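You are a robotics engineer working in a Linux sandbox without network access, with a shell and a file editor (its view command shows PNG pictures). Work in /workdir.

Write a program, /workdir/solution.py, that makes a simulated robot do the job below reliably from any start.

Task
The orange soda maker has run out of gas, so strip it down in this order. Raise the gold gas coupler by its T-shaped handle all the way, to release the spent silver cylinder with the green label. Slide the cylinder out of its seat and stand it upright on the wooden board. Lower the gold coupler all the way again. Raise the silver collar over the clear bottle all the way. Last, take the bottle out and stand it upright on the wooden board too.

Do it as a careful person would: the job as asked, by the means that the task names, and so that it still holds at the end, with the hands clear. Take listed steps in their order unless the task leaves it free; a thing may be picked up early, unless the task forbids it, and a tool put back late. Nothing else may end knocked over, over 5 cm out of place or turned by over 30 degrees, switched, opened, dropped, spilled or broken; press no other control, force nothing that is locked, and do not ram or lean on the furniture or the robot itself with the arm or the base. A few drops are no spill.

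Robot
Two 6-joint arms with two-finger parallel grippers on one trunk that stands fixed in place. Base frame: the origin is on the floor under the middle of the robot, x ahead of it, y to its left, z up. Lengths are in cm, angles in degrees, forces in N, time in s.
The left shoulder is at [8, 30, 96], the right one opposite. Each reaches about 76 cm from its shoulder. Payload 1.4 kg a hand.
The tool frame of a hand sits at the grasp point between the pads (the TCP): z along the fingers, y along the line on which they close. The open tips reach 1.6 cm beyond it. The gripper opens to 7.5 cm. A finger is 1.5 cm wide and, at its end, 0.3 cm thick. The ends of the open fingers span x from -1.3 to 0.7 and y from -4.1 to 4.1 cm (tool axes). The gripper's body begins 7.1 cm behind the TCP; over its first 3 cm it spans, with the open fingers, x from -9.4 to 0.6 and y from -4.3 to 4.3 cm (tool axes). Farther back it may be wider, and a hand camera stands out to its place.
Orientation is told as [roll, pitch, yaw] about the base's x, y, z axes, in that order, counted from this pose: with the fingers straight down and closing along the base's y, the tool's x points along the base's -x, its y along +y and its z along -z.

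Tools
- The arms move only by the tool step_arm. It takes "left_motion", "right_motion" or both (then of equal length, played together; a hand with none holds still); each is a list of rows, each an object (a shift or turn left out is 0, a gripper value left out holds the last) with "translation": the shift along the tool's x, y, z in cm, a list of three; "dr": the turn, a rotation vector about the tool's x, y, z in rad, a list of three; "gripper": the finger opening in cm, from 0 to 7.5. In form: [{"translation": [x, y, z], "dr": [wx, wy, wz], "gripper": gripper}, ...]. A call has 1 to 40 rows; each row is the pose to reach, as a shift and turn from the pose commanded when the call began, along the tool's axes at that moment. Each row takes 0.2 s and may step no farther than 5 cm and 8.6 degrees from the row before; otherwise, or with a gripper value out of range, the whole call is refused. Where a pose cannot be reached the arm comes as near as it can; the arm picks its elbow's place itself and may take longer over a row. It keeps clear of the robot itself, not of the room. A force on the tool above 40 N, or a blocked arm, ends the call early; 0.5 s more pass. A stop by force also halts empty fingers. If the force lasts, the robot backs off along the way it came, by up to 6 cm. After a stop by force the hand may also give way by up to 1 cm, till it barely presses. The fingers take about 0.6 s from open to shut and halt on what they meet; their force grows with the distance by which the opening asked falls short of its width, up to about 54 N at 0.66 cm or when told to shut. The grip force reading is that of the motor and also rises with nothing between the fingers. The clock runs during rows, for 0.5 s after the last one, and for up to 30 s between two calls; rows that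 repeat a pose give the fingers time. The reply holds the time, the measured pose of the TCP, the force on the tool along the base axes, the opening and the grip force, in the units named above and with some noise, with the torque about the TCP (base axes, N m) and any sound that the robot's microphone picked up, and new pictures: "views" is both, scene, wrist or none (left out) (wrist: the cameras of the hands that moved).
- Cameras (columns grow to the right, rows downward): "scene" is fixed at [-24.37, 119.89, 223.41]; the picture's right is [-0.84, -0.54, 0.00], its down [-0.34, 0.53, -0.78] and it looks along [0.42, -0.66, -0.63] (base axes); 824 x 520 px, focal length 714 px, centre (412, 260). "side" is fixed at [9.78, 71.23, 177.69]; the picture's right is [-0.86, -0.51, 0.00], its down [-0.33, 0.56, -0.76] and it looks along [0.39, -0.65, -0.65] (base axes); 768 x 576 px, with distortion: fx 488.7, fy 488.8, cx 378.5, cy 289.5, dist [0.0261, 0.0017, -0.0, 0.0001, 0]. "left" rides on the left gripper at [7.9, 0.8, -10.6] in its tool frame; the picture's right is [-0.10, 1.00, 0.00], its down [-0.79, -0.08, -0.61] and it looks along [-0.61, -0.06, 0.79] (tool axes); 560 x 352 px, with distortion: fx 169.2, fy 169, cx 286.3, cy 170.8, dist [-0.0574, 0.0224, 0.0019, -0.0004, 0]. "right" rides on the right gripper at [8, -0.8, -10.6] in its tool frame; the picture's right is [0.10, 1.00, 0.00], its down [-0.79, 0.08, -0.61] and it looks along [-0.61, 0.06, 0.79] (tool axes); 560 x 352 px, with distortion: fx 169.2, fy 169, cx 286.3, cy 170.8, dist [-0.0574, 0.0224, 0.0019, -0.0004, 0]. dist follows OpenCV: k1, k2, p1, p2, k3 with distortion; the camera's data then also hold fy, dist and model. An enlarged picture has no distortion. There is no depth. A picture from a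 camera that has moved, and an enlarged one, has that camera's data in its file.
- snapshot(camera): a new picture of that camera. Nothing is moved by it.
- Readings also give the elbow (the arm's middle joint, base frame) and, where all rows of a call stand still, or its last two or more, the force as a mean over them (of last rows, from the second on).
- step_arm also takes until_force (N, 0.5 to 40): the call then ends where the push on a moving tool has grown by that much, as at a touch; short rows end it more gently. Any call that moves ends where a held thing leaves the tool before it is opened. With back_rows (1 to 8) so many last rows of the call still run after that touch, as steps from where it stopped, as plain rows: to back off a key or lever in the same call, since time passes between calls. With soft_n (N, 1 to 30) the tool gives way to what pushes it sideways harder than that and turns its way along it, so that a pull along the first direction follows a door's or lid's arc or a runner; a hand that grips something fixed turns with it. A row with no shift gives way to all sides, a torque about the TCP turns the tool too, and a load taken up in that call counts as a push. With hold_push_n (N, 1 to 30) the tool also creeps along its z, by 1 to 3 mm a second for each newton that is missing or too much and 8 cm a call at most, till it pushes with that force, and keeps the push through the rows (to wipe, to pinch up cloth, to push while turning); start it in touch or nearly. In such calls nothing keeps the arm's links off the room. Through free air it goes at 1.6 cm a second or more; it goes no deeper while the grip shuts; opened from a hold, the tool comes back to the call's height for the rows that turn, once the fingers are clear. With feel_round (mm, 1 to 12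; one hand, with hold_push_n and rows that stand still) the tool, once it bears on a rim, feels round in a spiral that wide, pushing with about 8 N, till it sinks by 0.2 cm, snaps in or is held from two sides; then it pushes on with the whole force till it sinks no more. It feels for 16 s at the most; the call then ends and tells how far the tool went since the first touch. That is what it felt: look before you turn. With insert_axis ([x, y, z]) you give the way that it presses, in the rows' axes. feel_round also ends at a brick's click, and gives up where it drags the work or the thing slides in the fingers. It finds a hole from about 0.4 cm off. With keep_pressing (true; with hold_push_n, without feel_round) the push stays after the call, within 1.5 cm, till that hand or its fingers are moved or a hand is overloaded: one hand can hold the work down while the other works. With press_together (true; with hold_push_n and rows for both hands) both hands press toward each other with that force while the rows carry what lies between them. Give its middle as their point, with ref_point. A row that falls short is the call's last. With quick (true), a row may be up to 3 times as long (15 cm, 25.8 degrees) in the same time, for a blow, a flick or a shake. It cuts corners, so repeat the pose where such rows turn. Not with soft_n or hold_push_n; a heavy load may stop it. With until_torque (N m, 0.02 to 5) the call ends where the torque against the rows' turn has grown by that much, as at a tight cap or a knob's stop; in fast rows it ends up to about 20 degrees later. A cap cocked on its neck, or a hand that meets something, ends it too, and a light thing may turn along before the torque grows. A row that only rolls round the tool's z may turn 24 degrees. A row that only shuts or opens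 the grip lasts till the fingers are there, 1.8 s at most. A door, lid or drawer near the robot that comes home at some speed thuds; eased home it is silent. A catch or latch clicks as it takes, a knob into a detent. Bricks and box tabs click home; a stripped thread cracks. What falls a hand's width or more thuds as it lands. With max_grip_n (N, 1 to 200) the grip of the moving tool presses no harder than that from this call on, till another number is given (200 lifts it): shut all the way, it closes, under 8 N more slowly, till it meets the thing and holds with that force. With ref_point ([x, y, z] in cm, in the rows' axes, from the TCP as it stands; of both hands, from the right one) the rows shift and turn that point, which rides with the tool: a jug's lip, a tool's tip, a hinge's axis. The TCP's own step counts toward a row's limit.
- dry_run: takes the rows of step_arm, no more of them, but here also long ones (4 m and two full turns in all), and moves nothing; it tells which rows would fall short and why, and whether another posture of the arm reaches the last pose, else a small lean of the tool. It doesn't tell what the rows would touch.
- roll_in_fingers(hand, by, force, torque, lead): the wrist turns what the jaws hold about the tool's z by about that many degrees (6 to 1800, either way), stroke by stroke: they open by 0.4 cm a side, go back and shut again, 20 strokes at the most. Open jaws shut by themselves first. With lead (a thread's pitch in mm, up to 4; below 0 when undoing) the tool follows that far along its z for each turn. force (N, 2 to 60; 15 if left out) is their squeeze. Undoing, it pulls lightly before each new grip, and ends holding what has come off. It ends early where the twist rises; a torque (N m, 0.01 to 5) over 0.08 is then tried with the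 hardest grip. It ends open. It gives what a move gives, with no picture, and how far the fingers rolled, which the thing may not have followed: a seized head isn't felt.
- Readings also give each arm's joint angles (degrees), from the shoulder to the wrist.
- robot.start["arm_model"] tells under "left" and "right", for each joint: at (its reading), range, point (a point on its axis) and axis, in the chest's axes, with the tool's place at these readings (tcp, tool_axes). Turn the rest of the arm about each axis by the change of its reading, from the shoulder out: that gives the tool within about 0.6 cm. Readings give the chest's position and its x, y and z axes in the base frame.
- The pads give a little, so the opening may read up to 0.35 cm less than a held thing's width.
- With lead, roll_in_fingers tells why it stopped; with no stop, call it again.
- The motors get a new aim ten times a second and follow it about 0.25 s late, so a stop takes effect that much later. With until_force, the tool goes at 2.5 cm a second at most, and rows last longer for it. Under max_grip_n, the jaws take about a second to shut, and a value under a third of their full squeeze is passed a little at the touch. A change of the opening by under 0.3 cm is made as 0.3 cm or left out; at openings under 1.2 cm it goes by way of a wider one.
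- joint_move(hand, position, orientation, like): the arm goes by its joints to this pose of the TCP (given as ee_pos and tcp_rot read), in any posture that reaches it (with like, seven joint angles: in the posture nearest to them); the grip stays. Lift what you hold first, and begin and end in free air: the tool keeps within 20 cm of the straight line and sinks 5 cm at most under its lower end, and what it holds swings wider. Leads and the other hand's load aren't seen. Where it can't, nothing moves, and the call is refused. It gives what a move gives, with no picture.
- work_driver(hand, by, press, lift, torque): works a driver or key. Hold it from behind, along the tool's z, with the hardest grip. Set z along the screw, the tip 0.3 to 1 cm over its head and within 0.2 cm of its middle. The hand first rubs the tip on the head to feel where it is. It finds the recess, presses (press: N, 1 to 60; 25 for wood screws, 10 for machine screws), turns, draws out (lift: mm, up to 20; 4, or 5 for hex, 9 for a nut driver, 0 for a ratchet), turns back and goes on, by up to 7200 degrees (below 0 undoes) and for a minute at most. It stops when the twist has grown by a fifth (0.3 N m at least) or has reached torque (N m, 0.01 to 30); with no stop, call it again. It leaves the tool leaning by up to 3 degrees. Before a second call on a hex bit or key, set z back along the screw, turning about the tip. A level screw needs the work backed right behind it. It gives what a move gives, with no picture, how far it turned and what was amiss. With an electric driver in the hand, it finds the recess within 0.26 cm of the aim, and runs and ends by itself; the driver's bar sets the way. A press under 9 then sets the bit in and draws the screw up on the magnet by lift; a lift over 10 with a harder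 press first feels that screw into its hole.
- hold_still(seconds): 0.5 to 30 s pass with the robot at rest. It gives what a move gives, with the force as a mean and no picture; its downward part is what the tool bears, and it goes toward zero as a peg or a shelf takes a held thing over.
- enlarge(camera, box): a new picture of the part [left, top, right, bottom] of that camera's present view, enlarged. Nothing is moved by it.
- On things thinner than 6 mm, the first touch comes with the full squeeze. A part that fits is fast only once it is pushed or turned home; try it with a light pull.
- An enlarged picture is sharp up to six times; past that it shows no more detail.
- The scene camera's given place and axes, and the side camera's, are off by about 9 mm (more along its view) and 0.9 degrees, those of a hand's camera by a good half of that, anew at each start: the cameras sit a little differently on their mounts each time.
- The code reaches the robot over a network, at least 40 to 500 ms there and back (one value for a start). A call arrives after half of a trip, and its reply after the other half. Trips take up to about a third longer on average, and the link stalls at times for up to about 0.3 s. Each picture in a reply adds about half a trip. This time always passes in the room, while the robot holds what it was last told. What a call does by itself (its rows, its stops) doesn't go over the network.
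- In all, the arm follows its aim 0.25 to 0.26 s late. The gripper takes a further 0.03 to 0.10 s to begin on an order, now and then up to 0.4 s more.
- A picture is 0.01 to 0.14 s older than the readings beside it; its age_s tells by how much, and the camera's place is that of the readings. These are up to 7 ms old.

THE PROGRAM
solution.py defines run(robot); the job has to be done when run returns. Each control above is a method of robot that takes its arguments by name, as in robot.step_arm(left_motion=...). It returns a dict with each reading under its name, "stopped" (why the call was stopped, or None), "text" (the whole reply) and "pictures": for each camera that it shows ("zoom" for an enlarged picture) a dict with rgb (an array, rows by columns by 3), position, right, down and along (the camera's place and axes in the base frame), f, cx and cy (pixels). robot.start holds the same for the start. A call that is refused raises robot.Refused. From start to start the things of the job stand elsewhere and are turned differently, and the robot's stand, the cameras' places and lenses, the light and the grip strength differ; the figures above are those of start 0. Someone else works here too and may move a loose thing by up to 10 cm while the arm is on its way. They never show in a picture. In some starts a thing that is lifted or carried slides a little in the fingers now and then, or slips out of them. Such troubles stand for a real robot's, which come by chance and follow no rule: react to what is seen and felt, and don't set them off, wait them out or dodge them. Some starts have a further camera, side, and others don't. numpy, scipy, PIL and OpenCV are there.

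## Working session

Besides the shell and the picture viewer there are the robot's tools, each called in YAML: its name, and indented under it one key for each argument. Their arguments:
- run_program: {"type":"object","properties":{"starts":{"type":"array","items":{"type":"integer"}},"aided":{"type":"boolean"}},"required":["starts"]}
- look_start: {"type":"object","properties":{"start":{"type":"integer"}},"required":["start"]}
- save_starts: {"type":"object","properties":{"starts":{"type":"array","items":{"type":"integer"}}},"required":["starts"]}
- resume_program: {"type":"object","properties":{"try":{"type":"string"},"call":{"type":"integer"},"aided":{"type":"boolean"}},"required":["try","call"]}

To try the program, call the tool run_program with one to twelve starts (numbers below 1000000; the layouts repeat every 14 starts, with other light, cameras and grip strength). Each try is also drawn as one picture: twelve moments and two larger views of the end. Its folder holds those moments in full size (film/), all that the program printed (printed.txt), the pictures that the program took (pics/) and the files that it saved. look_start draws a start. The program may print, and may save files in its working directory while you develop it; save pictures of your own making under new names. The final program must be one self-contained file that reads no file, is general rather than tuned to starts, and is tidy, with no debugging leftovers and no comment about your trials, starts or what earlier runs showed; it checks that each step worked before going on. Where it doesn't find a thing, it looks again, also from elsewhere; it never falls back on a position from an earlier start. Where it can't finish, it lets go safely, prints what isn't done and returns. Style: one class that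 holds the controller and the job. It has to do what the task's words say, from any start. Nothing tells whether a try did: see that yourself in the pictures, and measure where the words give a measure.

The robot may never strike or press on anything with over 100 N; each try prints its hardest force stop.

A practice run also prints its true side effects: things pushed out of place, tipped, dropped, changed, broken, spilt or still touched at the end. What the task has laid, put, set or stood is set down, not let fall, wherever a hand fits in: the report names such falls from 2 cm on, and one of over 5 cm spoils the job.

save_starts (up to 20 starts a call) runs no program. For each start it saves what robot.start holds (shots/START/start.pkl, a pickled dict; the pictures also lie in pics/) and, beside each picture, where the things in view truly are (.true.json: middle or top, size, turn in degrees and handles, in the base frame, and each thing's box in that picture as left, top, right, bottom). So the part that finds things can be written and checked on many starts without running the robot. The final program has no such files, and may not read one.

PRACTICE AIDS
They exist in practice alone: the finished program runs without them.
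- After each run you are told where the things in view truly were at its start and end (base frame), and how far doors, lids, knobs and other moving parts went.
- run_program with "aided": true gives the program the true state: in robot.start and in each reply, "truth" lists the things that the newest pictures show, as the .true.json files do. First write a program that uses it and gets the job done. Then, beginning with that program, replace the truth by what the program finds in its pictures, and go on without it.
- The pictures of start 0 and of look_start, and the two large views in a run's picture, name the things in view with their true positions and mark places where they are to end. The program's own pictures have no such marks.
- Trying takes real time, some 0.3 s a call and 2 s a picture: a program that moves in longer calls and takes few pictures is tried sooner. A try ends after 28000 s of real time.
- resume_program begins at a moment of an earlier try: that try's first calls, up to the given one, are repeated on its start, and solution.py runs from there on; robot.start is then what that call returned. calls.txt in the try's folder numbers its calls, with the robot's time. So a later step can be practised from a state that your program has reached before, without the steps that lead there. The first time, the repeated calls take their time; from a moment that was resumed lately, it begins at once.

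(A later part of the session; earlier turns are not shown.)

```bash
cd /workdir && sed -n 1,520p src/2_ctl.py
```

```text
# ---------------------------------------------------------------- the controller and the job

class SodaMakerJob:
    SIDE = {"left": 1, "right": -1}
    # For each slider: the hand that works it, its grasp on the lowered handle, and its way there.
    HANDLE = {"coupler": ("right", frame([-4.4, -8.5, 29.8], hand_axes(55, 0, -90)), heading(55)),
              "collar": ("left", frame([0.0, 12.9, 25.3], hand_axes(-68, 0, 90)), heading(-35))}
    NO_ERROR = np.zeros(10)  # of the seven joints' readings, and of the machine's place
    MOST_ROUNDS = 16

    def __init__(self, robot):
        self.robot = robot
        self.reading = dict(robot.start)
        self.aim = {hand: self.read_pose(hand) for hand in self.SIDE}
        self.error = dict.fromkeys(self.SIDE, self.NO_ERROR)
        self.bearings = dict(self.error)
        self.mount = {hand: self.calibrate(hand) for hand in self.SIDE}
        self.parked = set()
        self.adrift = set()
        self.way_out = {}
        self.sight = {}
        self.machine = None
        self.board = None
        self.raised = dict.fromkeys(TRAVEL, 0.0)
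        self.effort = dict.fromkeys(TRAVEL, 6.0)
        self.standing = dict(SEAT)
        self.unseen = set()
        self.held = {}
        self.weight = dict(USUAL_WEIGHT)

    # ------------------------------------------------------------ where the hands are

    def read_pose(self, hand):
        angles = Rotation.from_euler("xyz", self.reading[hand + "_tcp_rot"], degrees=True)
        return frame(self.reading[hand + "_ee_pos"], angles.as_matrix() @ np.diag([-1, 1, -1]))

    def joint_twists(self, hand, angles):
        """Each joint's twist per degree, and the arm's whole motion from its model's posture."""
        model, motion, twists = self.robot.start["arm_model"][hand], np.eye(4), []
        for point, axis, zero, angle in zip(model["point"], model["axis"], model["at"], angles):
            point = apply(motion, np.add(point, self.reading["chest position"]))
            twists.append(turns(1, point, [motion[:3, :3] @ axis])[0])
            motion = motion_of((angle - zero) * twists[-1]) @ motion
        return np.array(twists), motion

    def posture(self, hand, pose):
        """The joint angles for a pose in the base frame, and how each joint moves the tool there."""
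        angles = np.array(self.reading[hand + "_joint angles"])
        twists, motion = self.joint_twists(hand, angles)
        tool = np.linalg.inv(motion) @ self.read_pose(hand)
        for _ in range(12):
            now = motion @ tool
            jacobian = np.c_[twists[:, :3] + np.cross(twists[:, 3:], now[:3, 3]), twists[:, 3:]]
            change = np.linalg.lstsq(jacobian.T, difference(now, pose), rcond=1e-4)[0]
            if np.abs(change).max() < 0.1:
                break
            angles = angles + change * min(1, 15 / np.abs(change).max())
            twists, motion = self.joint_twists(hand, angles)
        return angles, jacobian

    def bend(self, hand, angles, change):
        """The tool's motion when the joints turn on from some angles."""
        return self.joint_twists(hand, angles + change)[1] @ np.linalg.inv(self.joint_twists(hand, angles)[1])

    def pose(self, hand):
        """The hand's pose in the machine's frame, freed of the errors that its camera has seen."""
        error = self.error[hand]
        true = self.bend(hand, self.reading[hand + "_joint angles"], error[:7]) @ self.read_pose(hand)
        return np.linalg.inv(self.machine) @ frame(error[7:]) @ true

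    def told_pose(self, hand, pose):
        """What the hand's readings will be at a pose in the machine's frame."""
        error = self.error[hand]
        true = frame(-error[7:]) @ self.machine @ pose
        return self.bend(hand, self.posture(hand, true)[0], -error[:7]) @ true

    def correct(self, hand, true_pose):
        """Lay the gap between the hand's believed and true pose to its likeliest causes."""
        sizes = np.r_[JOINT_ERROR, 1.2, 1.2, 1.2]
        effects = sizes[:, None] * np.vstack([self.posture(hand, self.read_pose(hand))[1], shifts(1)])
        for _ in range(3):
            gap = difference(self.machine @ self.pose(hand), self.machine @ true_pose)
            spread = effects.T @ effects + np.diag([0.1, 0.1, 0.1, 0.005, 0.005, 0.005]) ** 2
            self.error[hand] = self.error[hand] + sizes * (effects @ np.linalg.solve(spread, gap))

    def from_shoulder(self, hand, places):
        """The level offsets of places from the arm's first joint."""
        point = np.add(self.robot.start["arm_model"][hand]["point"][0], self.reading["chest position"])
        return (places - apply(np.linalg.inv(self.machine), point))[..., :2]

    def facing(self, hand, place):
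        """The yaw at which the hand points from its shoulder to a place."""
        x, y = self.from_shoulder(hand, place)
        return np.degrees(np.arctan2(y, x))

    def strained(self, hand, pose, force):
        """The aim that keeps the soft arm at a pose in the base frame while it presses with a force."""
        angles, jacobian = self.posture(hand, pose)
        torques = np.degrees(jacobian[:, :3]) @ force
        return self.bend(hand, angles, np.degrees(torques / JOINT_STIFFNESS)) @ pose

    def sag(self, hand):
        """How far the hand sinks for each newton that it bears."""
        pose = self.read_pose(hand)
        return (self.strained(hand, pose, Z) - pose)[2, 3]

    def load(self, hand):
        """The weight that the hand bears, by how far it hangs below its aim."""
        return (self.aim[hand] - self.read_pose(hand))[2, 3] / self.sag(hand)

    # ------------------------------------------------------------ moving

    def step(self, rows, **options):
        reply = self.robot.step_arm(**{hand + "_motion": rows[hand] for hand in rows}, **options)
        self.reading.update(reply)
        return reply

    def steer(self, routes, pace=3.0, spin=7.0):
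        """Lead the aim of one hand, or of both in step, through poses in the base frame."""
        paths = {hand: [self.aim[hand]] for hand in routes}
        for goals in zip(*routes.values()):
            legs = [difference(paths[hand][-1], goal) for hand, goal in zip(routes, goals)]
            count = 1 + int(max(max(np.linalg.norm(leg[:3]) / pace, np.linalg.norm(leg[3:]) / np.radians(spin))
                                for leg in legs))
            for path, leg in zip(paths.values(), legs):
                path += [nudged(path[-1], leg * k / count) for k in range(1, count + 1)]
        for first in range(1, len(next(iter(paths.values()))), 40):
            rows = {hand: [row(np.linalg.inv(self.aim[hand]) @ pose) for pose in path[first:first + 40]]
                    for hand, path in paths.items()}
            reply = self.step(rows)
            short = re.search(r"as far as the arm can: row (\d+)", reply["text"])
            for hand, path in paths.items():
                done = int(short[1]) if short else len(rows[hand])
                self.aim[hand] = self.read_pose(hand) if reply["stopped"] else path[first - 1 + done]
            if short or reply["stopped"]:
                self.adrift.update(paths)
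                raise Setback(reply["stopped"] or "a pose was out of reach")

    def travel(self, hand, *poses, **speeds):
        """Move through poses in the machine's frame, making up for the hand's present lag."""
        self.unpark(hand)
        lag = difference(self.read_pose(hand), self.aim[hand])
        self.steer({hand: [nudged(self.told_pose(hand, pose), lag) for pose in poses]}, **speeds)

    def reach(self, hand, goal, within=(0.2, 0.3), slack=np.inf, **speeds):
        """Travel, then take up what friction and load leave of the way, on the level and in height."""
        for _ in range(4):
            self.travel(hand, goal, **speeds)
            miss = difference(self.pose(hand), goal)
            level = np.linalg.norm(miss[:2])
            if level > slack:
                raise Setback(f"something holds the {hand} hand back")
            if level < within[0] and abs(miss[2]) < within[1] and np.linalg.norm(miss[3:]) < np.radians(1.5):
                break
            slack, speeds = min(slack, max(1.2, level)), {"pace": 1.0}

    def hop(self, hand, *stages):
        """Move through stages of (pose, upward force, rows) in a single call.

        Under a heavy load the soft arm hangs too far below its aim to rest in the air,
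        so such a move has to lead from one support to the next without a break.
        """
        pose, force, aims = self.pose(hand), self.load(hand), []
        for goal, final_force, count in stages:
            for share in np.arange(1, count + 1) / count:
                between = self.told_pose(hand, nudged(pose, share * difference(pose, goal)))
                aims.append(self.strained(hand, between, (force + share * (final_force - force)) * Z))
            pose, force = goal, final_force
        self.steer({hand: aims}, pace=4.9, spin=8.4)

    def relax(self, *hands):
        self.steer({hand: [self.read_pose(hand)] for hand in hands}, pace=1.5)

    def set_fingers(self, hand, opening, force=200):
        if abs(self.reading[hand + "_grip_width"] - opening) > 0.1:
            self.step({hand: [{"gripper": opening}]}, max_grip_n=force)

    def grips(self, hand, name, leeway=0.0):
        """Whether the fingers stand as far apart as they do on a thing."""
        least, most = GRIP_RANGE[name]
        return least - leeway < self.reading[hand + "_grip_width"] < most + leeway

    def let_go(self, hand):
        """Open the fingers and draw back the way they came in."""
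        opening, back = self.way_out[hand]
        self.set_fingers(hand, opening)
        self.held.pop(hand, None)
        self.travel(hand, self.pose(hand) @ frame(back), pace=1.5)
        del self.way_out[hand]

    def ready_pose(self, hand):
        """A pose clear of the worktop, from which the hand's camera overlooks the job."""
        return frame([30, 35 * self.SIDE[hand], 114], hand_axes(-20 * self.SIDE[hand], 38))

    def park_pose(self, hand):
        """A pose to the side, where the arm hides nothing from the fixed cameras."""
        return frame([13, 64 * self.SIDE[hand], 102], hand_axes(78 * self.SIDE[hand], 60))

    def anchor(self, hand):
        """Command the parked hand's pose outright, since a stop leaves its aim only roughly known."""
        pose = self.aim[hand]
        angles = Rotation.from_matrix(pose[:3, :3] @ np.diag([-1, 1, -1])).as_euler("xyz", degrees=True)
        self.reading.update(self.robot.joint_move(hand=hand, position=pose[:3, 3].tolist(), orientation=angles.tolist(),
                                                  like=list(self.reading[hand + "_joint angles"])))
        self.adrift.remove(hand)

    def park(self, *hands):
        routes = {hand: [self.ready_pose(hand), self.park_pose(hand)] for hand in hands if hand not in self.parked}
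        if routes:
            self.steer(routes)
        for hand in routes:
            self.parked.add(hand)
            self.error[hand] = self.bearings[hand]
            if hand in self.adrift:
                self.anchor(hand)

    def unpark(self, hand):
        if hand in self.parked:
            self.parked.remove(hand)
            self.steer({hand: [self.ready_pose(hand)]}, pace=4.0, spin=8.0)

    # ------------------------------------------------------------ what is known of the scene

    def seated(self, name):
        return name in self.standing and np.linalg.norm(self.standing[name] - SEAT[name]) < 1.5

    def position(self, name):
        """How far a slider, a loose thing or the column is from where its model has it."""
        return self.standing.get(name, self.raised.get(name, 0.0) * Z)

    def scene(self, without=None):
        """The solids that may hide something; the clear bottle hides nothing."""
        solids = list(BODY)
        for name, model in {**SLIDERS, "cylinder": LOOSE["cylinder"]}.items():
            if name != without and name in {**self.raised, **self.standing}:
                solids += placed(model, frame(self.position(name)))
        return solids

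    def fit_machine(self, view, twists):
        """Fit the machine, with those of its parts whose place is sure, to a view."""
        solids, blockers = [PLATE, *BODY], []
        for name, height in self.raised.items():
            if height in (0, TRAVEL[name]):
                solids += placed(SLIDERS[name], frame(height * Z))
        if self.seated("cylinder"):
            solids += placed(LOOSE["cylinder"], frame(SEAT["cylinder"]))
        elif "cylinder" in self.standing:
            blockers = placed(LOOSE["cylinder"], frame(self.standing["cylinder"]))
        return best_fit(view, solids, twists, blockers)

    def ground(self, points):
        """Points brought to the level of what lies below them: board, machine's plate or worktop."""
        points = np.array(points, float)
        points[..., 2] = np.maximum(PLATE_TOP * (beyond(np.eye(4), PLATE_SIZE, points) < 0),
                                    BOARD_SIZE[2] * (beyond(self.board, BOARD_SIZE, points) < 0))
        return points

    def on_board(self, name, foot):
        return beyond(self.board, BOARD_SIZE, foot) < -FOOT_RADIUS[name]

    def board_places(self):
        """Places well within the board that the left hand reaches."""
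        xs, ys = (np.linspace(6.5 - half, half - 6.5, 25) for half in BOARD_SIZE[:2] / 2)
        places = apply(self.board, [[x, y, BOARD_SIZE[2]] for x in xs for y in ys])
        radius = np.linalg.norm(self.from_shoulder("left", places), axis=1)
        return places[radius < max(63, radius.min() + 1)]

    def place_for(self, name):
        """The place on the board for a thing: near the one wished for, and clear of the other thing."""
        places = self.board_places()
        cost = np.linalg.norm(places - BOARD_PLACE[name], axis=1)
        for other, foot in self.standing.items():
            if other != name:
                cost += 5 * np.maximum(15 - np.linalg.norm(places - foot, axis=1), 0)
        return places[cost.argmin()]

    # ------------------------------------------------------------ seeing with the hands

    def calibrate(self, hand):
        """Where the hand's camera truly sits on the tool, from the sight of the open fingers."""
        view = make_view(self.robot.start["pictures"][hand])
        view["pose"] = np.linalg.inv(self.read_pose(hand)) @ view["pose"]
        twists = shifts(0.5) + turns(0.25, view["pose"][:3, 3])
        motion, _ = fit(view, finger_outline, twists, bands=(0.3, 0.15),
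                        windows=(0.25, 0.2, 0.1, 0.1), darker_inside=True)
        return np.linalg.inv(motion) @ view["pose"]

    def hand_view(self, hand, pose=None):
        view = make_view(self.step({hand: [{}]}, views="wrist")["pictures"][hand])
        view["pose"] = (self.pose(hand) if pose is None else pose) @ self.mount[hand]
        mask_gripper(view, self.mount[hand], self.reading[hand + "_grip_width"])
        return view

    def locate(self, hand, doubt):
        """Correct the hand's pose by its camera's view of the machine."""
        view, pose = self.hand_view(hand), self.pose(hand)
        motion, share = self.fit_machine(view, shifts(0.8 * doubt) + turns(1.8 * doubt, pose[:3, 3]))
        if share < GOOD_FIT:
            raise Setback(f"the {hand} hand's camera does not see the machine where it was")
        self.correct(hand, np.linalg.inv(motion) @ pose)
        return dict(view, pose=np.linalg.inv(motion) @ view["pose"])

    def overview(self, hand):
        """Take the hand's bearings from a place where its camera sees the whole machine."""
        side = self.SIDE[hand]
        self.travel(hand, frame([-21, 17 * side - 2, 20], hand_axes(-28 * side, 25)))
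        self.set_fingers(hand, OPEN)
        self.bearings[hand] = self.NO_ERROR
        view = self.locate(hand, 2.0)
        self.bearings[hand] = self.error[hand]
        return view

    def find_slider(self, view, name):
        """How far a view shows a slider to be raised."""
        others = self.scene(name)
        guess = max(np.linspace(0, TRAVEL[name], 25), key=lambda height: evidence(
            view, placed(SLIDERS[name], frame(height * Z)), others, grid(0.15, 0.15))[0].mean())
        motion, _ = fit_solids(view, placed(SLIDERS[name], frame(guess * Z)),
                               shifts(0.3, [Z]) + shifts(0.15, (X, Y)), others, bands=())
        return guess + motion[2, 3]

    def find_cylinder(self, hand, doubt):
        """See from close by where the cylinder stands, and by it how high and how level the hand is."""
        view, pose, foot = self.hand_view(hand), self.pose(hand), self.standing["cylinder"]
        others, offsets = self.scene("cylinder"), grid(3 * doubt, 0.25)
        scores, _ = evidence(view, placed(LOOSE["cylinder"], frame(foot)), others, offsets)
        foot = foot + offsets[np.argmax(scores - 0.02 * np.linalg.norm(offsets, axis=1))]
        twists = shifts(0.8, (X, Y)) + shifts(0.6 * doubt, [Z]) + turns(2 * doubt, pose[:3, 3], (X, Y))
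        motion, share = best_fit(view, placed(LOOSE["cylinder"], frame(foot)), twists, others)
        if share < GOOD_FIT:
            raise Setback("the cylinder does not stand where it was")
        true = np.linalg.inv(motion) @ pose
        shift = (pose - true)[:3, 3] * [1, 1, 0]
        self.correct(hand, frame(shift) @ true)
        self.standing["cylinder"] = foot + shift

    def look_at(self, hand, name, doubt):
        """See just how the hand lies to what it is about to grasp."""
        if name == "cylinder" and not self.seated(name):
            self.find_cylinder(hand, doubt)
            return
        view = self.locate(hand, doubt)
        if name == "bottle":
            foot, across = self.standing[name], self.pose(hand)[:3, 1] * [1, 1, 0]
            motion, share = fit_solids(view, placed(LOOSE[name], frame(foot)), shifts(0.5, [across]),
                                       self.scene(), bands=())
            if share < FAIR_FIT:
                raise Setback("the bottle does not stand where it was")
            self.standing[name] = apply(motion, foot)
        elif name in self.raised and self.raised[name] not in (0, TRAVEL[name]):
            self.raised[name] = self.find_slider(view, name)

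    def find_held(self, hand):
        """See how the held thing sits in the fingers."""
        name, seat = self.held[hand]
        view, pose = self.hand_view(hand), self.pose(hand)
        down, closing, ahead = pose[:3, :3].T
        twists = (shifts(0.8, [down]) + shifts(0.3, [ahead]) + shifts(0.15, [closing])
                  + turns(4, pose[:3, 3], [closing]) + turns(1.5, pose[:3, 3], [ahead]))
        motion, share = best_fit(view, placed(LOOSE[name], pose @ seat), twists)
        if share > GOOD_FIT:
            change = difference(pose, motion @ pose)
            change[3:] *= max(0, 1 - np.radians(4) / np.linalg.norm(change[3:]))
            self.held[hand] = (name, np.linalg.inv(pose) @ nudged(pose, change) @ seat)

    # ------------------------------------------------------------ surveying the worktop

    def move_frame(self, machine):
        """Take a new pose for the machine; what stands apart from it stays where it is."""
        machine = frame(machine[:3, 3], turn(Z, np.degrees(rotvec(machine[:3, :3])[2])))
        for name, foot in self.standing.items():
            if not self.seated(name):
                self.standing[name] = apply(np.linalg.inv(machine) @ self.machine, foot)
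        self.machine = machine

    def search_machine(self, view):
        """The machine's pose in the base frame, or None if the view does not show it."""
        twists = shifts(1.0) + turns(3, np.zeros(3), [Z]) + turns(0.5, np.zeros(3), (X, Y))
        found, least = None, FIRM_FIT
        for guess in guess_machine(view):
            motion, share = self.fit_machine(dict(view, pose=np.linalg.inv(guess) @ view["pose"]), twists)
            if share > least:
                found, least = guess @ motion, share
            if least > SURE:
                break
        return found

    def search_by_hand(self):
        """Take the machine to stand where the sights of both hands' cameras cross on something orange."""
        score = 1.0
        for hand in self.SIDE:
            self.unpark(hand)
            score *= orangeness(self.hand_view(hand, self.read_pose(hand)), WORKTOP_SPOTS[:, None] + BODY_POINTS)
        self.park(*self.SIDE)
        if score.max() < 0.02:
            raise Setback("the soda maker is not to be seen")
        self.move_frame(frame(WORKTOP_SPOTS[score.argmax()]))

    def fixed_view(self, camera):
        """A fixed camera's enlarged view of the machine and the board."""
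        whole = make_view(self.robot.start["pictures"][camera])
        corners = project(dict(whole, pose=self.sight[camera] @ whole["pose"]), WORK_AREA)
        bounds = np.clip([corners.min(axis=0), corners.max(axis=0)], 0, whole["clear"].shape[::-1])
        view = make_view(self.robot.enlarge(camera=camera, box=bounds.astype(int).ravel().tolist())["pictures"]["zoom"])
        return dict(view, pose=self.sight[camera] @ view["pose"])

    def follow_machine(self, camera):
        """A fixed camera's view, set right by the machine in it; None once it has lost the machine."""
        if camera not in self.sight:
            return None
        view = self.fixed_view(camera)
        motion, share = self.fit_machine(view, shifts(1.0, (X, Y)) + turns(3, np.zeros(3), [Z]))
        if share < FIRM_FIT:
            del self.sight[camera]
            return None
        self.sight[camera] = np.linalg.inv(motion) @ self.sight[camera]
        return dict(view, pose=np.linalg.inv(motion) @ view["pose"])

    def find_machine(self, camera):
        """Like follow_machine, but after a search of the whole worktop."""
        pose = self.search_machine(make_view(self.robot.snapshot(camera=camera)["pictures"][camera]))
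        if pose is not None:
            self.sight[camera] = np.linalg.inv(pose)
        return self.follow_machine(camera)

    def lookouts(self):
        """Sets of views of the worktop: the fixed cameras' first, then the hands' from elsewhere."""
        views = {camera: self.follow_machine(camera) or self.find_machine(camera)
                 for camera in ("side", "scene") if camera in self.robot.start["pictures"]}
        seeing = [camera for camera in views if views[camera]]
        if seeing:
            self.move_frame(np.linalg.inv(self.sight[seeing[0]]))
        elif self.machine is None:
            self.search_by_hand()
        yield [views[camera] for camera in seeing]
        for hand in self.SIDE:
            with suppress(Setback):
                self.unpark(hand)
                self.set_fingers(hand, OPEN)
                yield [self.locate(hand, 2.0)]
            with suppress(Setback):
                yield [self.overview(hand)]
            self.park(hand)

    def find_board(self, views, least):
        """Take the board's pose from the view that shows it best, and tell how well that does."""
        for pose, quality in [search_board(view, self.scene()) for view in views]:
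            if quality > least:
                self.board, least = pose, quality
        return least

    def survey(self):
        """See where the machine, the board and the things that have been handled now stand."""
        self.unseen |= {name for name in self.standing if not self.seated(name)}
        board_fit = GOOD_FIT
        for attempt, views in enumerate(self.lookouts()):
            board_fit = self.find_board(views, board_fit)
            if board_fit == GOOD_FIT:
                continue
            for name in sorted(self.unseen):
                foot, quality = search_standing(views, name, self.standing[name], self.ground, self.scene(name))
                if quality > (SURE if attempt else LIKELY):
                    self.standing[name] = foot
                    self.unseen.remove(name)
            if not self.unseen:
                break
        self.park(*self.SIDE)
        if self.seated("cylinder"):
            self.standing["cylinder"] = SEAT["cylinder"]
        if board_fit == GOOD_FIT:
            raise Setback("the board is not to be seen")
        if self.unseen:
            raise Setback(f"the {min(self.unseen)} is not to be seen standing")

    # ------------------------------------------------------------ the sliders

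    def grasp(self, hand, name, grip, way):
        """Go in along a way, stopping to look, and shut the fingers with a grip told from the thing."""
        self.set_fingers(hand, OPENING[name][0])
        for (distance, dip), doubt in zip(STOPS[name], (1.0, 0.4)):
            stop = frame(self.position(name) - distance * way) @ grip @ frame(rotation=turn(Y, dip))
            self.reach(hand, stop, within=(0.7, 0.9))
            self.look_at(hand, name, doubt)
        goal = frame(self.position(name)) @ grip
        self.way_out[hand] = (OPENING[name][1], grip[:3, :3].T @ way * -11)
        self.reach(hand, frame(-4.2 * way) @ goal, within=(0.3, 0.6), pace=2.0)
        self.reach(hand, goal, slack=1.1, pace=1.0)
        self.set_fingers(hand, 0, SQUEEZE.get(name, 200))
        if not self.grips(hand, name):
            raise Setback(f"the fingers missed the {name}")

    def hold_column(self, hand):
        """Grasp the machine's column: straight on, unless the arm would have to stretch for that."""
        for yaw in -self.SIDE[hand] * np.arange(0, 21, 5):
            grip = frame(COLUMN_HOLD, hand_axes(yaw))
            if np.linalg.norm(self.from_shoulder(hand, apply(grip, -HAND_LENGTH * Z))) < WRIST_REACH:
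                break
        self.overview(hand)
        self.grasp(hand, "column", grip, heading(yaw, 0.15))

    def stroke(self, pull, force, bases, helper):
        """Swell a pull up to a force and ease it again, and tell whether the stroke ran to its end.

        The helper holds against the pull, as far as its soft arm can.
        """
        shares = np.array([0.25, 0.5, 0.75, 1, 1, 1, 1, 0.75, 0.5, 0.25, 0])
        forces, routes = 3 + shares * (force - 3), {}
        for hand, base in bases.items():
            if hand == helper:
                routes[hand] = [self.strained(hand, base, -size * pull - 2 * Z)
                                for size in np.minimum(forces, 17 / self.sag(hand) - 2)]
            else:
                routes[hand] = [self.strained(hand, frame(1.5 * share * pull[2] * Z) @ base, size * pull)
                                for share, size in zip(shares, forces)]
        try:
            self.steer(routes, pace=4.5, spin=8.0)
        except Setback:
            return False
```

```bash
cd /workdir && sed -n 520,740p src/2_ctl.py; cat src/dev.py; cat rep.py; cat lg.sh
```

```text
            return False
        return True

    def drive(self, hand, name, height, helper):
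        """Drive the gripped slider to its stop by ever firmer strokes, and tell whether it was felt.

        The pull slants through the column's foot, so that it does not tip the machine. The stop
        counts as felt after one whole stroke that gains nothing, or after two that were cut short.
        """
        sense, lever = (1 if height > 0 else -1), self.pose(hand)[:3, 3] - [-2.5, -2.5, 0]
        pull = sense * self.machine[:3, :3] @ (lever / lever[2])
        start = {each: self.read_pose(each) for each in (hand, helper) if each}
        left_to_go = abs(height - self.raised[name])
        force, gone, gain, stalls = self.effort[name], 0.0, 0.0, 0
        for _ in range(18):
            whole = self.stroke(pull, force, {**start, hand: frame(sense * gone * Z) @ start[hand]}, helper)
            last_gain, gain = gain, sense * (self.read_pose(hand) - start[hand])[2, 3] - gone
            if gone > left_to_go - 0.6 and gain < max(0.15, last_gain / 2):
                stalls += 2 if whole else 1
            gone += gain
            if stalls >= 2 or not self.grips(hand, name):
                break
            if gain > 0.5 and not stalls:
                self.effort[name] = force
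            if gain < 1.0:
                force = min(force + 3, MOST_FORCE)
        self.raised[name] += sense * gone
        self.relax(*start)
        self.steer({hand: [frame(0.4 * sense * Z) @ self.aim[hand]]})  # the opened fingers must not brush it back
        return stalls > 0

    def move_slider(self, name, height):
        """Raise or lower a slider all the way by its handle, and see that it got there."""
        hand, grip, way = self.HANDLE[name]
        helper = next(other for other in self.SIDE if other != hand) if height > 0 else None
        if helper:
            self.hold_column(helper)
        self.overview(hand)
        self.grasp(hand, name, grip, way)
        at_stop = self.drive(hand, name, height, helper)
        self.let_go(hand)
        if helper:
            self.let_go(helper)
            self.park(helper)
        if not at_stop or abs(self.find_slider(self.overview(hand), name) - height) > 0.9:
            raise Setback(f"the {name} stopped short")
        self.raised[name] = height

    # ------------------------------------------------------------ the loose things

    def pick(self, hand, name, yaw, dip=0.0):
        """Grasp a standing thing."""
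        self.unseen.add(name)
        self.grasp(hand, name, frame(GRASP_HEIGHT[name] * Z, hand_axes(yaw, dip)), heading(yaw, 0.12))
        pose, foot = self.pose(hand), self.standing.pop(name)
        self.held[hand] = (name, np.linalg.inv(pose) @ frame(np.r_[pose[:2, 3], foot[2]]))
        self.find_held(hand)

    def holding(self, hand, foot, yaw):
        """The hand's pose, pointing along a yaw, that has the held thing upright with its foot at a place."""
        seat = self.held[hand][1]
        own_yaw = np.degrees(np.arctan2(seat[2, 1], seat[2, 0]))
        return frame(foot, turn(Z, yaw - own_yaw)) @ np.linalg.inv(seat)

    def foot(self, hand):
        return (self.pose(hand) @ self.held[hand][1])[:3, 3]

    def yaw(self, hand):
        x, y = self.pose(hand)[:2, 2]
        return np.degrees(np.arctan2(y, x))

    def weigh(self, hand, pose):
        """Learn the held thing's weight from a move up and a move down, so that friction cancels."""
        name, misses = self.held[hand][0], []
        for rise in (1.0, -1.0):
            goal = frame(rise * Z) @ pose
            self.hop(hand, (goal, self.weight[name], 3))
            misses.append((goal - self.pose(hand))[2, 3])
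        self.weight[name] += np.mean(misses) / self.sag(hand)

    def carry(self, hand, way, place, final_yaw):
        """Take the held thing's weight, lead its foot along a way and set it down gently on a place."""
        foot, yaw, weight = self.foot(hand), self.yaw(hand), self.weight[self.held[hand][0]]
        stages = [(self.holding(hand, foot, yaw), weight - 2, 5)] if self.load(hand) < weight - 4 else []
        way = np.array([foot, *way, place + 2 * Z])
        lengths = np.linalg.norm(np.diff(way, axis=0), axis=1)
        for point, length, share in zip(way[1:], lengths, np.cumsum(lengths) / lengths.sum()):
            count = 3 + int(length * min(0.5, (23 - 3 * len(lengths)) / lengths.sum()))
            stages.append((self.holding(hand, point, yaw + share * (final_yaw - yaw)), weight, count))
        final = self.holding(hand, place, final_yaw)
        self.hop(hand, *stages, (frame(-Z) @ final, weight, 6), (final, -1.0, 6))

    def release(self, hand):
        """Right the thing that has been set down, and let go of it."""
        self.find_held(hand)
        self.hop(hand, (self.holding(hand, self.foot(hand), self.yaw(hand)), -1.0, 3))
        self.relax(hand)
        self.standing[self.held[hand][0]] = self.ground(self.foot(hand))
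        self.let_go(hand)

    def carry_to_board(self, hand, way, slant):
        """Carry the held thing onto the board, and let go once the board is seen to be under it."""
        name = self.held[hand][0]
        for _ in range(3):
            place = self.place_for(name)
            self.carry(hand, way, place, self.facing(hand, place) + slant)
            self.find_board([self.fixed_view(camera) for camera in self.sight], CLOSE_FIT)
            if self.on_board(name, self.foot(hand)):
                break
            way = [np.r_[self.foot(hand)[:2], BOARD_SIZE[2] + 2]]
        self.release(hand)

    def unseat_cylinder(self, hand):
        """Lean the cylinder until its valve clears the coupler, and draw it up out of its cup."""
        yaw = self.facing(hand, SEAT["cylinder"]) + 43
        self.overview(hand)
        self.pick(hand, "cylinder", yaw)
        foot, weight = self.foot(hand), self.weight["cylinder"]
        leaning = motion_of(turns(7, foot, [X])[0]) @ self.holding(hand, foot, yaw)
        self.reach(hand, leaning, pace=0.6, spin=2.0)
        outside = self.holding(hand, OUTSIDE, self.facing(hand, OUTSIDE) + 45)
        self.hop(hand, (leaning, weight - 2, 5), (frame([0, -1.3, 7.0]) @ leaning, weight, 9),
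                 (frame([-3, -7, 7.0]) @ leaning, weight, 6), (frame(2 * Z) @ outside, weight, 5),
                 (outside, weight, 3))
        self.weigh(hand, outside)
        self.find_held(hand)

    def stand_cylinder(self):
        """Bring the cylinder one stage on: by the right hand to the wayside, by the left to the board."""
        foot = self.standing["cylinder"]
        if foot[1] > WAYSIDE[1] - 5:
            self.pick("left", "cylinder", self.facing("left", foot) - 30)
            foot = self.foot("left")
            self.carry_to_board("left", [[*foot[:2], 4.5], [foot[0], max(foot[1], 20), 4.5]], -42)
            return
        if self.seated("cylinder"):
            self.unseat_cylinder("right")
        else:
            self.pick("right", "cylinder", self.facing("right", foot) + 35)
        foot = self.foot("right")
        self.carry("right", [[*foot[:2], 2.5], [WAYSIDE[0], foot[1] + 2, 2.0]], WAYSIDE, 65)
        self.release("right")

    def stand_bottle(self):
        """Draw the bottle out from under the collar, barely lifted, and carry it onto the board."""
        hand, foot = "left", self.standing["bottle"]
        yaw = -10 if foot[1] < PLATE_SIZE[1] / 2 else self.facing(hand, foot)
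        self.overview(hand)
        self.pick(hand, "bottle", yaw, dip=-12)
        foot, weight = self.foot(hand), USUAL_WEIGHT["bottle"]
        x, y = min(foot[0], BOTTLE_OUT[0]), max(foot[1], BOTTLE_OUT[1])
        out = self.holding(hand, [x, y, BOTTLE_OUT[2]], yaw)
        self.hop(hand, (self.holding(hand, foot + 0.4 * Z, yaw), weight, 3),
                 (self.holding(hand, [x, y, foot[2] + 0.8], yaw), weight, 6), (out, weight, 2))
        self.weigh(hand, out)
        self.carry_to_board(hand, [[x, max(y, 16.0), BOTTLE_OUT[2] + 0.4]], 0)

    # ------------------------------------------------------------ the job

    def put_down(self, hand):
        """After a setback, stand the held thing on the nearest steady place, unless it has slipped out."""
        name, foot = self.held[hand][0], self.foot(hand)
        if self.grips(hand, name, leeway=0.5):
            lane = [[WAYSIDE[0], y, 0.0] for y in range(-20, 8)] if name == "cylinder" else []
            places = np.vstack([SEAT[name], *lane, self.board_places()])
            place = places[np.linalg.norm((places - foot)[:, :2], axis=1).argmin()]
            with suppress(Setback):
                if np.linalg.norm((place - foot)[:2]) > 1.5:
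                    self.carry(hand, [np.r_[foot[:2], max(foot[2], place[2] + 1.5)]], place, self.yaw(hand))
                self.hop(hand, (self.holding(hand, place, self.yaw(hand)), -1.0, 8))
        self.standing[name] = self.ground(self.pose(hand)[:3, 3])

    def clear_hands(self):
        """Let go of whatever the hands hold, and move them out of the way."""
        for hand in list(self.way_out):
            if hand in self.held:
                self.put_down(hand)
            self.relax(hand)
            self.let_go(hand)
        self.park(*self.SIDE)

    def open_steps(self):
        """The steps that are still to be done, in their order."""
        placed_well = {name: name in self.standing and name not in self.unseen and not self.seated(name)
                       and self.on_board(name, self.standing[name]) for name in SEAT}
        if placed_well["cylinder"] and self.seated("bottle"):
            placed_well["cylinder"] = np.linalg.norm(self.standing["cylinder"] - self.place_for("cylinder")) < 7
        steps = [("raise the gas coupler", partial(self.move_slider, "coupler", TRAVEL["coupler"]),
                  self.seated("cylinder") and self.raised["coupler"] != TRAVEL["coupler"]),
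                 ("stand the cylinder on the board", self.stand_cylinder, not placed_well["cylinder"]),
                 ("lower the gas coupler", partial(self.move_slider, "coupler", 0.0),
                  self.seated("cylinder") or self.raised["coupler"] != 0),
                 ("raise the collar", partial(self.move_slider, "collar", TRAVEL["collar"]),
                  self.raised["collar"] != TRAVEL["collar"]),
                 ("stand the bottle on the board", self.stand_bottle, not placed_well["bottle"])]
        return [(words, action) for words, action, needed in steps if needed]

    def run(self):
        self.steer({hand: [frame([30, 30 * side, 100], hand_axes(0, 90)), self.park_pose(hand)]
                    for hand, side in self.SIDE.items()})
        self.parked = set(self.SIDE)
        for _ in range(self.MOST_ROUNDS):
            try:
                self.clear_hands()
                self.survey()
                steps = self.open_steps()
                if not steps:
                    print("The soda maker is stripped down.")
                    return
                steps[0][1]()
            except (Setback, self.robot.Refused) as setback:
                print("Setback:", setback)
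        with suppress(Setback, self.robot.Refused):
            self.clear_hands()
        print("Not done:", "; ".join(words for words, _ in self.open_steps()))


# ======================= development only
import pickle, time, traceback
np.set_printoptions(precision=2, suppress=True, linewidth=190)
_LOG = open('log.txt', 'w')
def log(*a, **k):
    print(*a, file=_LOG, flush=True, **k)
def ypr(R): return Rotation.from_matrix(R @ turn(Y, 90).T).as_euler('ZYX', degrees=True).round(1)
def draw(view, solids, name):
    im = np.clip(np.exp(view['log']) - 15, 0, 255); im = (255 * (im / 255) ** .7).astype(np.uint8)
    im = cv2.resize(im, None, fx=2, fy=2, interpolation=cv2.INTER_CUBIC)
    P = outline(view, solids)[0]
    if len(P):
        for u, v in (project(view, P) * 2 + .5): cv2.circle(im, (int(u * 16), int(v * 16)), 12, (0, 255, 255), -1, cv2.LINE_AA, 4)
    cv2.imwrite(name, im[:, :, ::-1], [cv2.IMWRITE_JPEG_QUALITY, 85])
_best_fit, _make_view, _search_standing, _search_board = best_fit, make_view, search_standing, search_board
JOB = []
HIDE_SIDE = False
BLIND = False
def make_view(pic): return dict(_make_view(pic), pic=pic)
def dump(kind, view, **k):
    s = JOB[0]; s.fits += 1; name = '%s%03d_%02d' % (kind, s.n, s.fits)
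    pickle.dump(dict(pic=view['pic'], pose=view['pose'], clear=view['clear'] > 0, T=dict(s.T), **k), open(name + '.pkl', 'wb'))
    return name
def best_fit(view, solids, twists, blockers=()):
    t = time.process_time(); motion, share = _best_fit(view, solids, twists, blockers)
    eye = view['pose'][:3, 3] + 13 * view['pose'][:3, 2] if view['pose'][2, 3] < 50 else np.zeros(3)
    name = dump('fit', view, solids=solids, twists=twists, blockers=blockers, motion=motion, share=share)
    log('   %s share %.2f moved' % (name, share), (apply(motion, eye) - eye).round(1), np.degrees(rotvec(motion[:3, :3])).round(1), '%.1fs' % (time.process_time() - t))
    draw(view, placed(solids, motion), name + '.jpg')
    return motion, share
def search_standing(views, n, near, ground, blockers):
    t = time.process_time(); foot, q = _search_standing(views, n, near, ground, blockers); s = JOB[0]
    for view in views: name = dump('thing', view, name=n, near=near, board=s.board, blockers=blockers, foot=foot, q=q, true=s.true_foot(n))
    log('   %s %s at' % (name, n), foot.round(1), 'q%.2f' % q, 'true', s.true_foot(n), '%.1fs' % (time.process_time() - t))
    return foot, q
def search_board(view, blockers):
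    t = time.process_time(); b, q = _search_board(view, blockers); s = JOB[0]; T = s.T.get('wooden board')
    name = dump('board', view, blockers=blockers, board=b, q=q)
    log('   %s' % name, b[:2, 3].round(1), round(np.degrees(np.arctan2(b[1, 0], b[0, 0])) % 180), 'q%.2f' % q, 'true', s.rel(T['centre'])[:2].round(1) if T else '', round((T['yaw'] - s.T['soda maker']['yaw']) % 180) if T else '', '%.1fs' % (time.process_time() - t))
    return b, q
class Spy:
    def __init__(s, robot):
        s.r = robot; s.n = 0; s.T = {}; s.note(robot.start); s.start = dict(robot.start)
        if HIDE_SIDE: s.start['pictures'] = {k: v for k, v in robot.start['pictures'].items() if k != 'side'}
    def note(s, r):
        t = r.get('truth')
        if t: s.T.update({x['name']: x for x in (t if isinstance(t, list) else t['things'])})
    def __getattr__(s, k):
        f = getattr(s.r, k)
        if k in ('start', 'Refused'): return f
        def g(**a):
            r = f(**a); s.n += 1; s.note(r)
            if BLIND and k in ('snapshot', 'enlarge'):
                for p in r['pictures'].values(): p['rgb'] = p['rgb'] * 0 + 90
            return r
        return g
class Dev(SodaMakerJob):
    fits = 0
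    n = property(lambda s: s.robot.n); T = property(lambda s: s.robot.T)
    def __init__(s, robot):
        JOB.append(s); log('cameras', list(Spy(robot).start['pictures']), np.round(robot.start['pictures']['scene']['position'])); super().__init__(Spy(robot))
    def rel(s, p):
        m = s.T['soda maker']; return turn(Z, 180 - m['yaw']) @ (np.array(p) - m['centre'] + 18.5 * Z)
    def true_foot(s, n):
        k, h = {'cylinder': ('gas cylinder', 13.6), 'bottle': ('soda bottle', 11.25)}[n]
        return (s.rel(s.T[k]['centre']) - h * Z).round(1) if k in s.T and 'soda maker' in s.T else None
    def tru(s):
        T = s.T
        if 'soda maker' not in T: return ''
        return '| m%st%s y%s cp %s col %s cyl%st%s bot%st%s' % (np.array(T['soda maker']['centre'])[:2].round(1), T['soda maker']['tilt'], round(T['soda maker']['yaw'] % 360 - 180), T.get('gas coupler', {}).get('now'), T.get('soda maker collar', {}).get('now'), s.true_foot('cylinder'), T.get('gas cylinder', {}).get('tilt'), s.true_foot('bottle'), T.get('soda bottle', {}).get('tilt'))
    def step(s, rows, **o):
        r = super().step(rows, **o)
        extra = [l[:250] for l in r['text'].split('\n') if not l.startswith(('time', 'left_', 'right_', 'chest', 'stopped', 'stops so', 'truth')) and 'joints allow' not in l and l.strip()]
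        for hand in rows:
            P = s.pose(hand) if s.machine is not None else s.read_pose(hand); last = rows[hand][-1]
            lag = difference(s.read_pose(hand), s.aim[hand] @ frame(last.get('translation', [0, 0, 0]), Rotation.from_rotvec(last.get('dr', [0, 0, 0])).as_matrix()))
            log('%d %.0fs %s n%d' % (s.n, r['time'], hand[0], len(rows[hand])), P[:3, 3].round(1), ypr(P[:3, :3]).round().astype(int), 'lag', lag[:3].round(1), 'F%s w%.2f' % (np.array(r[hand + '_ft_force']).round().astype(int), r[hand + '_grip_width']), ('!! %s %s' % (r['stopped'] or '', extra or '')) if r['stopped'] or extra else '', s.tru())
        return r
def _trace(name):
    f = getattr(SodaMakerJob, name)
    def g(s, *a, **k):
        if name not in ('hop', 'find_held', 'look_at', 'weigh'): log('>>', name, *[x.round(1) if isinstance(x, np.ndarray) else round(x, 1) if isinstance(x, float) else x for x in a if isinstance(x, (str, float, int)) or (isinstance(x, np.ndarray) and x.ndim == 1 and name == 'carry')], '@%d' % s.n)
        try: r = f(s, *a, **k)
        except Setback as e: log('!! setback in', name, e); raise
        if name == 'search_machine' and r is not None: log('   machine', r[:3, 3].round(1), np.degrees(rotvec(r[:3, :3])).round(1), s.tru()[:30])
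        if name == 'find_slider': log('   seen %.2f' % r, s.tru())
        if name == 'drive': log('   done drive', r, {k: round(v, 2) for k, v in s.raised.items()}, s.effort, s.tru())
        if name in ('release', 'pick', 'weigh', 'hop', 'put_down'): log('   done', name, {k: round(float(v), 1) for k, v in s.weight.items()} if name in ('weigh',) else '', *[s.foot(h).round(1) for h in s.held], s.tru())
        if name == 'look_at' and a[1] != 'column': log('   target', s.position(a[1]).round(1), 'err', s.error[a[0]].round(1))
        return r
    setattr(Dev, name, g)
for _n in ('grasp', 'drive', 'pick', 'release', 'weigh', 'hop', 'carry', 'put_down', 'survey', 'look_at', 'find_slider', 'find_machine', 'search_machine', 'search_by_hand', 'find_held', 'stand_cylinder', 'stand_bottle', 'move_slider'): _trace(_n)
def run(robot):
    try: Dev(robot).run()
    except Exception: log('!!', traceback.format_exc()); print('CRASH', traceback.format_exc()[-600:])
import re,sys,numpy as np
def vec(s): return np.array([float(v) for v in s.split()])
for d in sys.argv[1:]:
    L=open(d+'/log.txt').read().split('\n'); out=[d.split('/')[-1]]
    phase=''; m0=None; last=None; touches=[]; shares=[]; strokes=0; tilts=[]
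    for l in L:
        if l.startswith('cameras'): out.append(('2' if 'side' in l else '1')+'cam'+('L' if float(l.split('[')[-1].split()[1])>40 else 'R' if float(l.split('[')[-1].split()[1])<-40 else 'O'))
        if l.startswith('>>'):
            w=l.split(); 
            if w[1] in('grasp','drive','carry','release','survey','find_slider','put_down'): phase=w[1]+(':'+w[3][:3] if w[1] in('grasp','drive') else '')
            if w[1]=='drive': strokes=0
        m=re.search(r'\| m\[(.*?)\]t(\d+) y(-?\d+) cp (\S+) col (\S+) cyl\[(.*?)\]t(\d+) bot\[(.*?)\]t(\d+)',l)
        if m:
            p=vec(m[1])
            if m0 is None: m0=p
            if last is not None and np.linalg.norm(p-last)>.25 and not phase.startswith('drive'): touches.append('%s@%s:%.1f'%(phase,l.split()[0],np.linalg.norm(p-last)))
            last=p; yaw=m[3]
        if re.match(r'\d+ \d+s ',l) and phase.startswith('drive'): strokes+=1
        f=re.match(r'\s+(fit\S+) share (\S+)',l)
        if f: shares.append((float(f[2]),f[1]))
        if 'done drive' in l: out.append('%s%s'%('' if 'True' in l else 'FAIL', re.findall(r"\{'coupler': ([\d.]+), 'collar': ([\d.]+)\}",l.replace('np.float64',''))[-1][int(phase.endswith('col'))].replace('.0','N')))
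        if 'done release' in l and m: out.append('rel[%s]'%','.join((m[6] if 'stand_bottle' not in '\n'.join(L[:L.index(l)]) else m[8]).split()))
        if 'done weigh' in l: out.append('w'+'/'.join(re.findall(r': (-?[\d.]+)',l.split('}')[0])))
        t=re.match(r'\s+thing\S+ (\w+) at \[(.*?)\] q(\S+) true \[(.*?)\]',l)
        if t and (float(t[3])<.68 or np.linalg.norm(vec(t[2])-vec(t[4]))>1.2): out.append('%s q%s e%.1f'%(t[1][:3],t[3],np.linalg.norm(vec(t[2])-vec(t[4]))))
        if l.startswith('!! setback in') and ('move_slider' in l or 'stand_' in l or 'survey' in l): out.append('SETBACK('+l[14:60]+')')
    print(' '.join(out),'| moved',(last-m0).round(1) if last is not None else '','yaw',yaw if last is not None else '','| low',[ '%s:%.2f'%(b[3:6],a) for a,b in sorted(shares)[:3]],'| touch',touches)
# usage: lg.sh dir [grep pattern] [width]
grep -E "${2:-.}" $1/log.txt | grep -v '^  File\|^    [a-z~^]*[.^~(:]\|^    raise\|^    return\|Traceback' | sed 's/  */ /g; s/\[ /[/g; s/ \]/]/g; s/\. / /g; s/\.\]/]/g; s/np.float64//g; s/; the commanded pose is now the measured one//' | cut -c1-${3:-200}
```

```bash
cd /workdir && ls runs | tr '\n' ' ' | tail -c 1500; echo; grep -l "as far as the arm can" runs/03*/log.txt; for d in runs/035*52* runs/035*64*; do echo $d; sh lg.sh $d 'as far as|>> drive|done drive' 420; done; cat start36.py | head -50
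```

```text
002_start1 002_start5 003_start2 004_start1 004_start5 004_start8 005_start1 006_start1 007_start1 008_start1 008_start4 009_start1 010_start1 011_start1 012_start1 013_start1 014_start1 015_start1 016_start1 017_start1 018_start1 018_start4 019_start1 019_start4 020_start4 021_start4 022_start1 022_start4 023_start0 023_start2 023_start3 023_start5 023_start6 023_start7 023_start8 023_start9 024_start3 024_start9 025_start3 025_start9 026_start10 026_start11 026_start12 026_start13 026_start7 026_start8 027_start14 027_start15 027_start16 027_start21 027_start22 027_start25 028_start17 028_start18 028_start19 028_start20 028_start23 028_start24 028_start26 028_start27 028_start28 028_start29 028_start30 028_start31 029_start32 029_start33 029_start34 029_start35 029_start36 029_start37 029_start38 029_start39 029_start40 029_start41 029_start42 029_start43 030_start36 032_start36 033_start36 034_start36 034_start44 034_start45 034_start46 034_start47 034_start48 034_start49 034_start50 034_start51 034_start52 034_start53 034_start54 035_start52 035_start53 035_start55 035_start56 035_start57 035_start58 035_start59 035_start60 035_start61 035_start62 035_start63 035_start64 036_start0 036_start1 036_start4 037_start13 037_start2 037_start3 037_start5 037_start8 037_start9 038_start0 038_start1 039_start8 
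runs/034_start36/log.txt
runs/034_start52/log.txt
runs/034_start53/log.txt
runs/035_start64/log.txt
runs/036_start0/log.txt
runs/036_start1/log.txt
runs/036_start4/log.txt
runs/038_start1/log.txt
runs/035_start52
>> drive right coupler 5.2 left @29
 done drive True {'coupler': (5.47), 'collar': 0.0} {'coupler': 24.0, 'collar': 6.0} | m[67.7 -5.5]t1 y-2 cp 5.2 col 4.5 cyl[-0 -8.4 1.6]t1 bot[0.1 6.3 1.6]t1
>> drive right coupler 0.0 @114
 done drive True {'coupler': (-0.02), 'collar': 0.0} {'coupler': 24.0, 'collar': 6.0} | m[68 -4.9]t1 y-1 cp -0.0 col 4.5 cyl[-1.6 38.4 2.1]t0 bot[0.1 6.2 1.7]t1
>> drive left collar 4.5 right @149
 done drive True {'coupler': 0.0, 'collar': (4.71)} {'coupler': 24.0, 'collar': 18.0} | m[68.5 -4.2]t0 y-1 cp -0.0 col -0.0 cyl[-2.1 37.7 2.2]t0 bot[-0 6.2 1.7]t0
runs/035_start64
>> drive right coupler 5.2 left @29
 done drive True {'coupler': (5.3), 'collar': 0.0} {'coupler': 18.0, 'collar': 6.0} | m[63.5 -14.4]t0 y-7 cp 5.2 col 4.5 cyl[0 -8.5 1.6]t0 bot[-0.1 6.2 1.5]t0
>> drive right coupler 0.0 @108
 done drive True {'coupler': (-0.1), 'collar': 0.0} {'coupler': 18.0, 'collar': 6.0} | m[63.6 -14.3]t0 y-7 cp -0.0 col 4.5 cyl[-2.8 38.5 2.2]t0 bot[-0.1 6.2 1.5]t0
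>> drive left collar 4.5 right @146
154 287s l n19 [0.2 13.9 28.8] [-67 3 89] lag [-0.2 0.5 3.4] F[7 -2 0] w1.22 !! stopped in row 5 (right hand): the arm was blocked ['left hand out of reach, approached as far as the arm can: row 4 (row 4: the arm is stretched; short by 1.3 cm and 2.0 degrees)'] | m[63.7 -13.8]t0 y-7 cp -0.0 col -0.0 cyl[-2.9 38 2.1]t0 bot[-0.1 6.2 1.6]t0
154 287s r n19 [-3.1 -1.6 12.5] [0 -3 0] lag [-0.5 -1.8 -3.7] F[-1 2 0] w5.28 !! stopped in row 5 (right hand): the arm was blocked ['left hand out of reach, approached as far as the arm can: row 4 (row 4: the arm is stretched; short by 1.3 cm and 2.0 degrees)'] | m[63.7 -13.8]t0 y-7 cp -0.0 col -0.0 cyl[-2.9 38 2.1]t0 bot[-0.1 6.2 1.6]t0
 done drive True {'coupler': 0.0, 'collar': (4.86)} {'coupler': 18.0, 'collar': 21.0} | m[63.5 -13]t1 y-4 cp -0.0 col -0.0 cyl[-0.6 37.3 2.1]t0 bot[-0 6.2 1.6]t1
START = {'stopped': None, 'time': 0.0, 'left_ee_pos': [39.7, 30.07, 88.59], 'left_tcp_rot': [-0.3, 0.0, 0.0], 'left_ft_force': [-1.0, 0.8, 0.3], 'left_ft_torque': [0.01, -0.04, -0.01], 'left_grip_width': 7.5, 'left_finger_force': 0.0, 'left_joint angles': [-0.3, 26.7, 0.0, 93.1, 60.2, 89.7, -0.3], 'left_elbow': [19.9, 30.11, 119.62], 'right_ee_pos': [39.65, -29.78, 88.4], 'right_tcp_rot': [0.2, 0.1, 0.5], 'right_ft_force': [-0.4, 0.2, 0.7], 'right_ft_torque': [-0.01, 0.01, 0.02], 'right_grip_width': 7.5, 'right_finger_force': 0.0, 'right_joint angles': [0.3, 26.8, 0.0, 93.4, 59.9, 89.8, -0.2], 'right_elbow': [19.92, -29.9, 119.61], 'chest position': [0.02, 0.02, 96.01], 'chest axes': [[1.0, 0.0, 0.0], [0.0, 1.0, 0.0], [0.0, 0.0, 1.0]], 'arm_model': {'left': {'at': [-0.26, 26.68, 0.0, 93.09, 60.23, 89.69, -0.27], 'range': [[-148.0, 173.0], [-88.0, 118.0], [0.0, 0.0], [2.0, 175.0], [-88.0, 88.0], [2.0, 178.0],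 [-118.0, 118.0]], 'point': [[6.0, 30.0, -4.09], [8.0, 30.01, 0.0], [8.0, 30.01, 0.0], [19.85, 30.06, 23.59], [44.1, 30.17, 16.63], [48.05, 30.19, 9.23], [44.1, 30.15, 5.7]], 'axis': [[0.0, 0.0, -1.0], [-0.0045, 1.0, 0.0], [0.0, 0.0, 0.0], [-0.0045, 1.0, 0.0], [-0.0045, 1.0, 0.0], [1.0, 0.0045, -0.0001], [0.0001, 0.0054, 1.0]], 'slides': [False, False, False, False, False, False, False], 'tcp': [39.7, 30.08, -7.4], 'tool_axes': [[-1.0, 0.0002, 0.0001], [0.0002, 1.0, -0.0054], [-0.0001, -0.0054, -1.0]]}, 'right': {'at': [0.26, 26.83, 0.0, 93.37, 59.93, 89.76, -0.25], 'range': [[-148.0, 173.0], [-88.0, 118.0], [0.0, 0.0], [2.0, 175.0], [-88.0, 88.0], [2.0, 178.0], [-118.0, 118.0]], 'point': [[6.0, -30.0, -4.09], [8.0, -29.99, 0.0], [8.0, -29.99, 0.0], [19.91, -29.93, 23.56], [44.11, -29.82, 16.42], [48.04, -29.81, 9.01], [44.08, -29.81, 5.49]], 'axis': [[0.0, 0.0, 1.0], [-0.0046, 1.0, 0.0], [0.0, 0.0, 0.0], [-0.0046, 1.0, 0.0], [-0.0046, 1.0, 0.0], [-1.0, -0.0046, 0.0022], [-0.0022, 0.0042, -1.0]], 'slides': [False, False, False, False, False, False, False], 'tcp': [39.66, -29.8, -7.6], 'tool_axes': [[-1.0, -0.0089, 0.0021], [-0.0089, 1.0, 0.0042], [-0.0022, 0.0042, -1.0]]}}}
```

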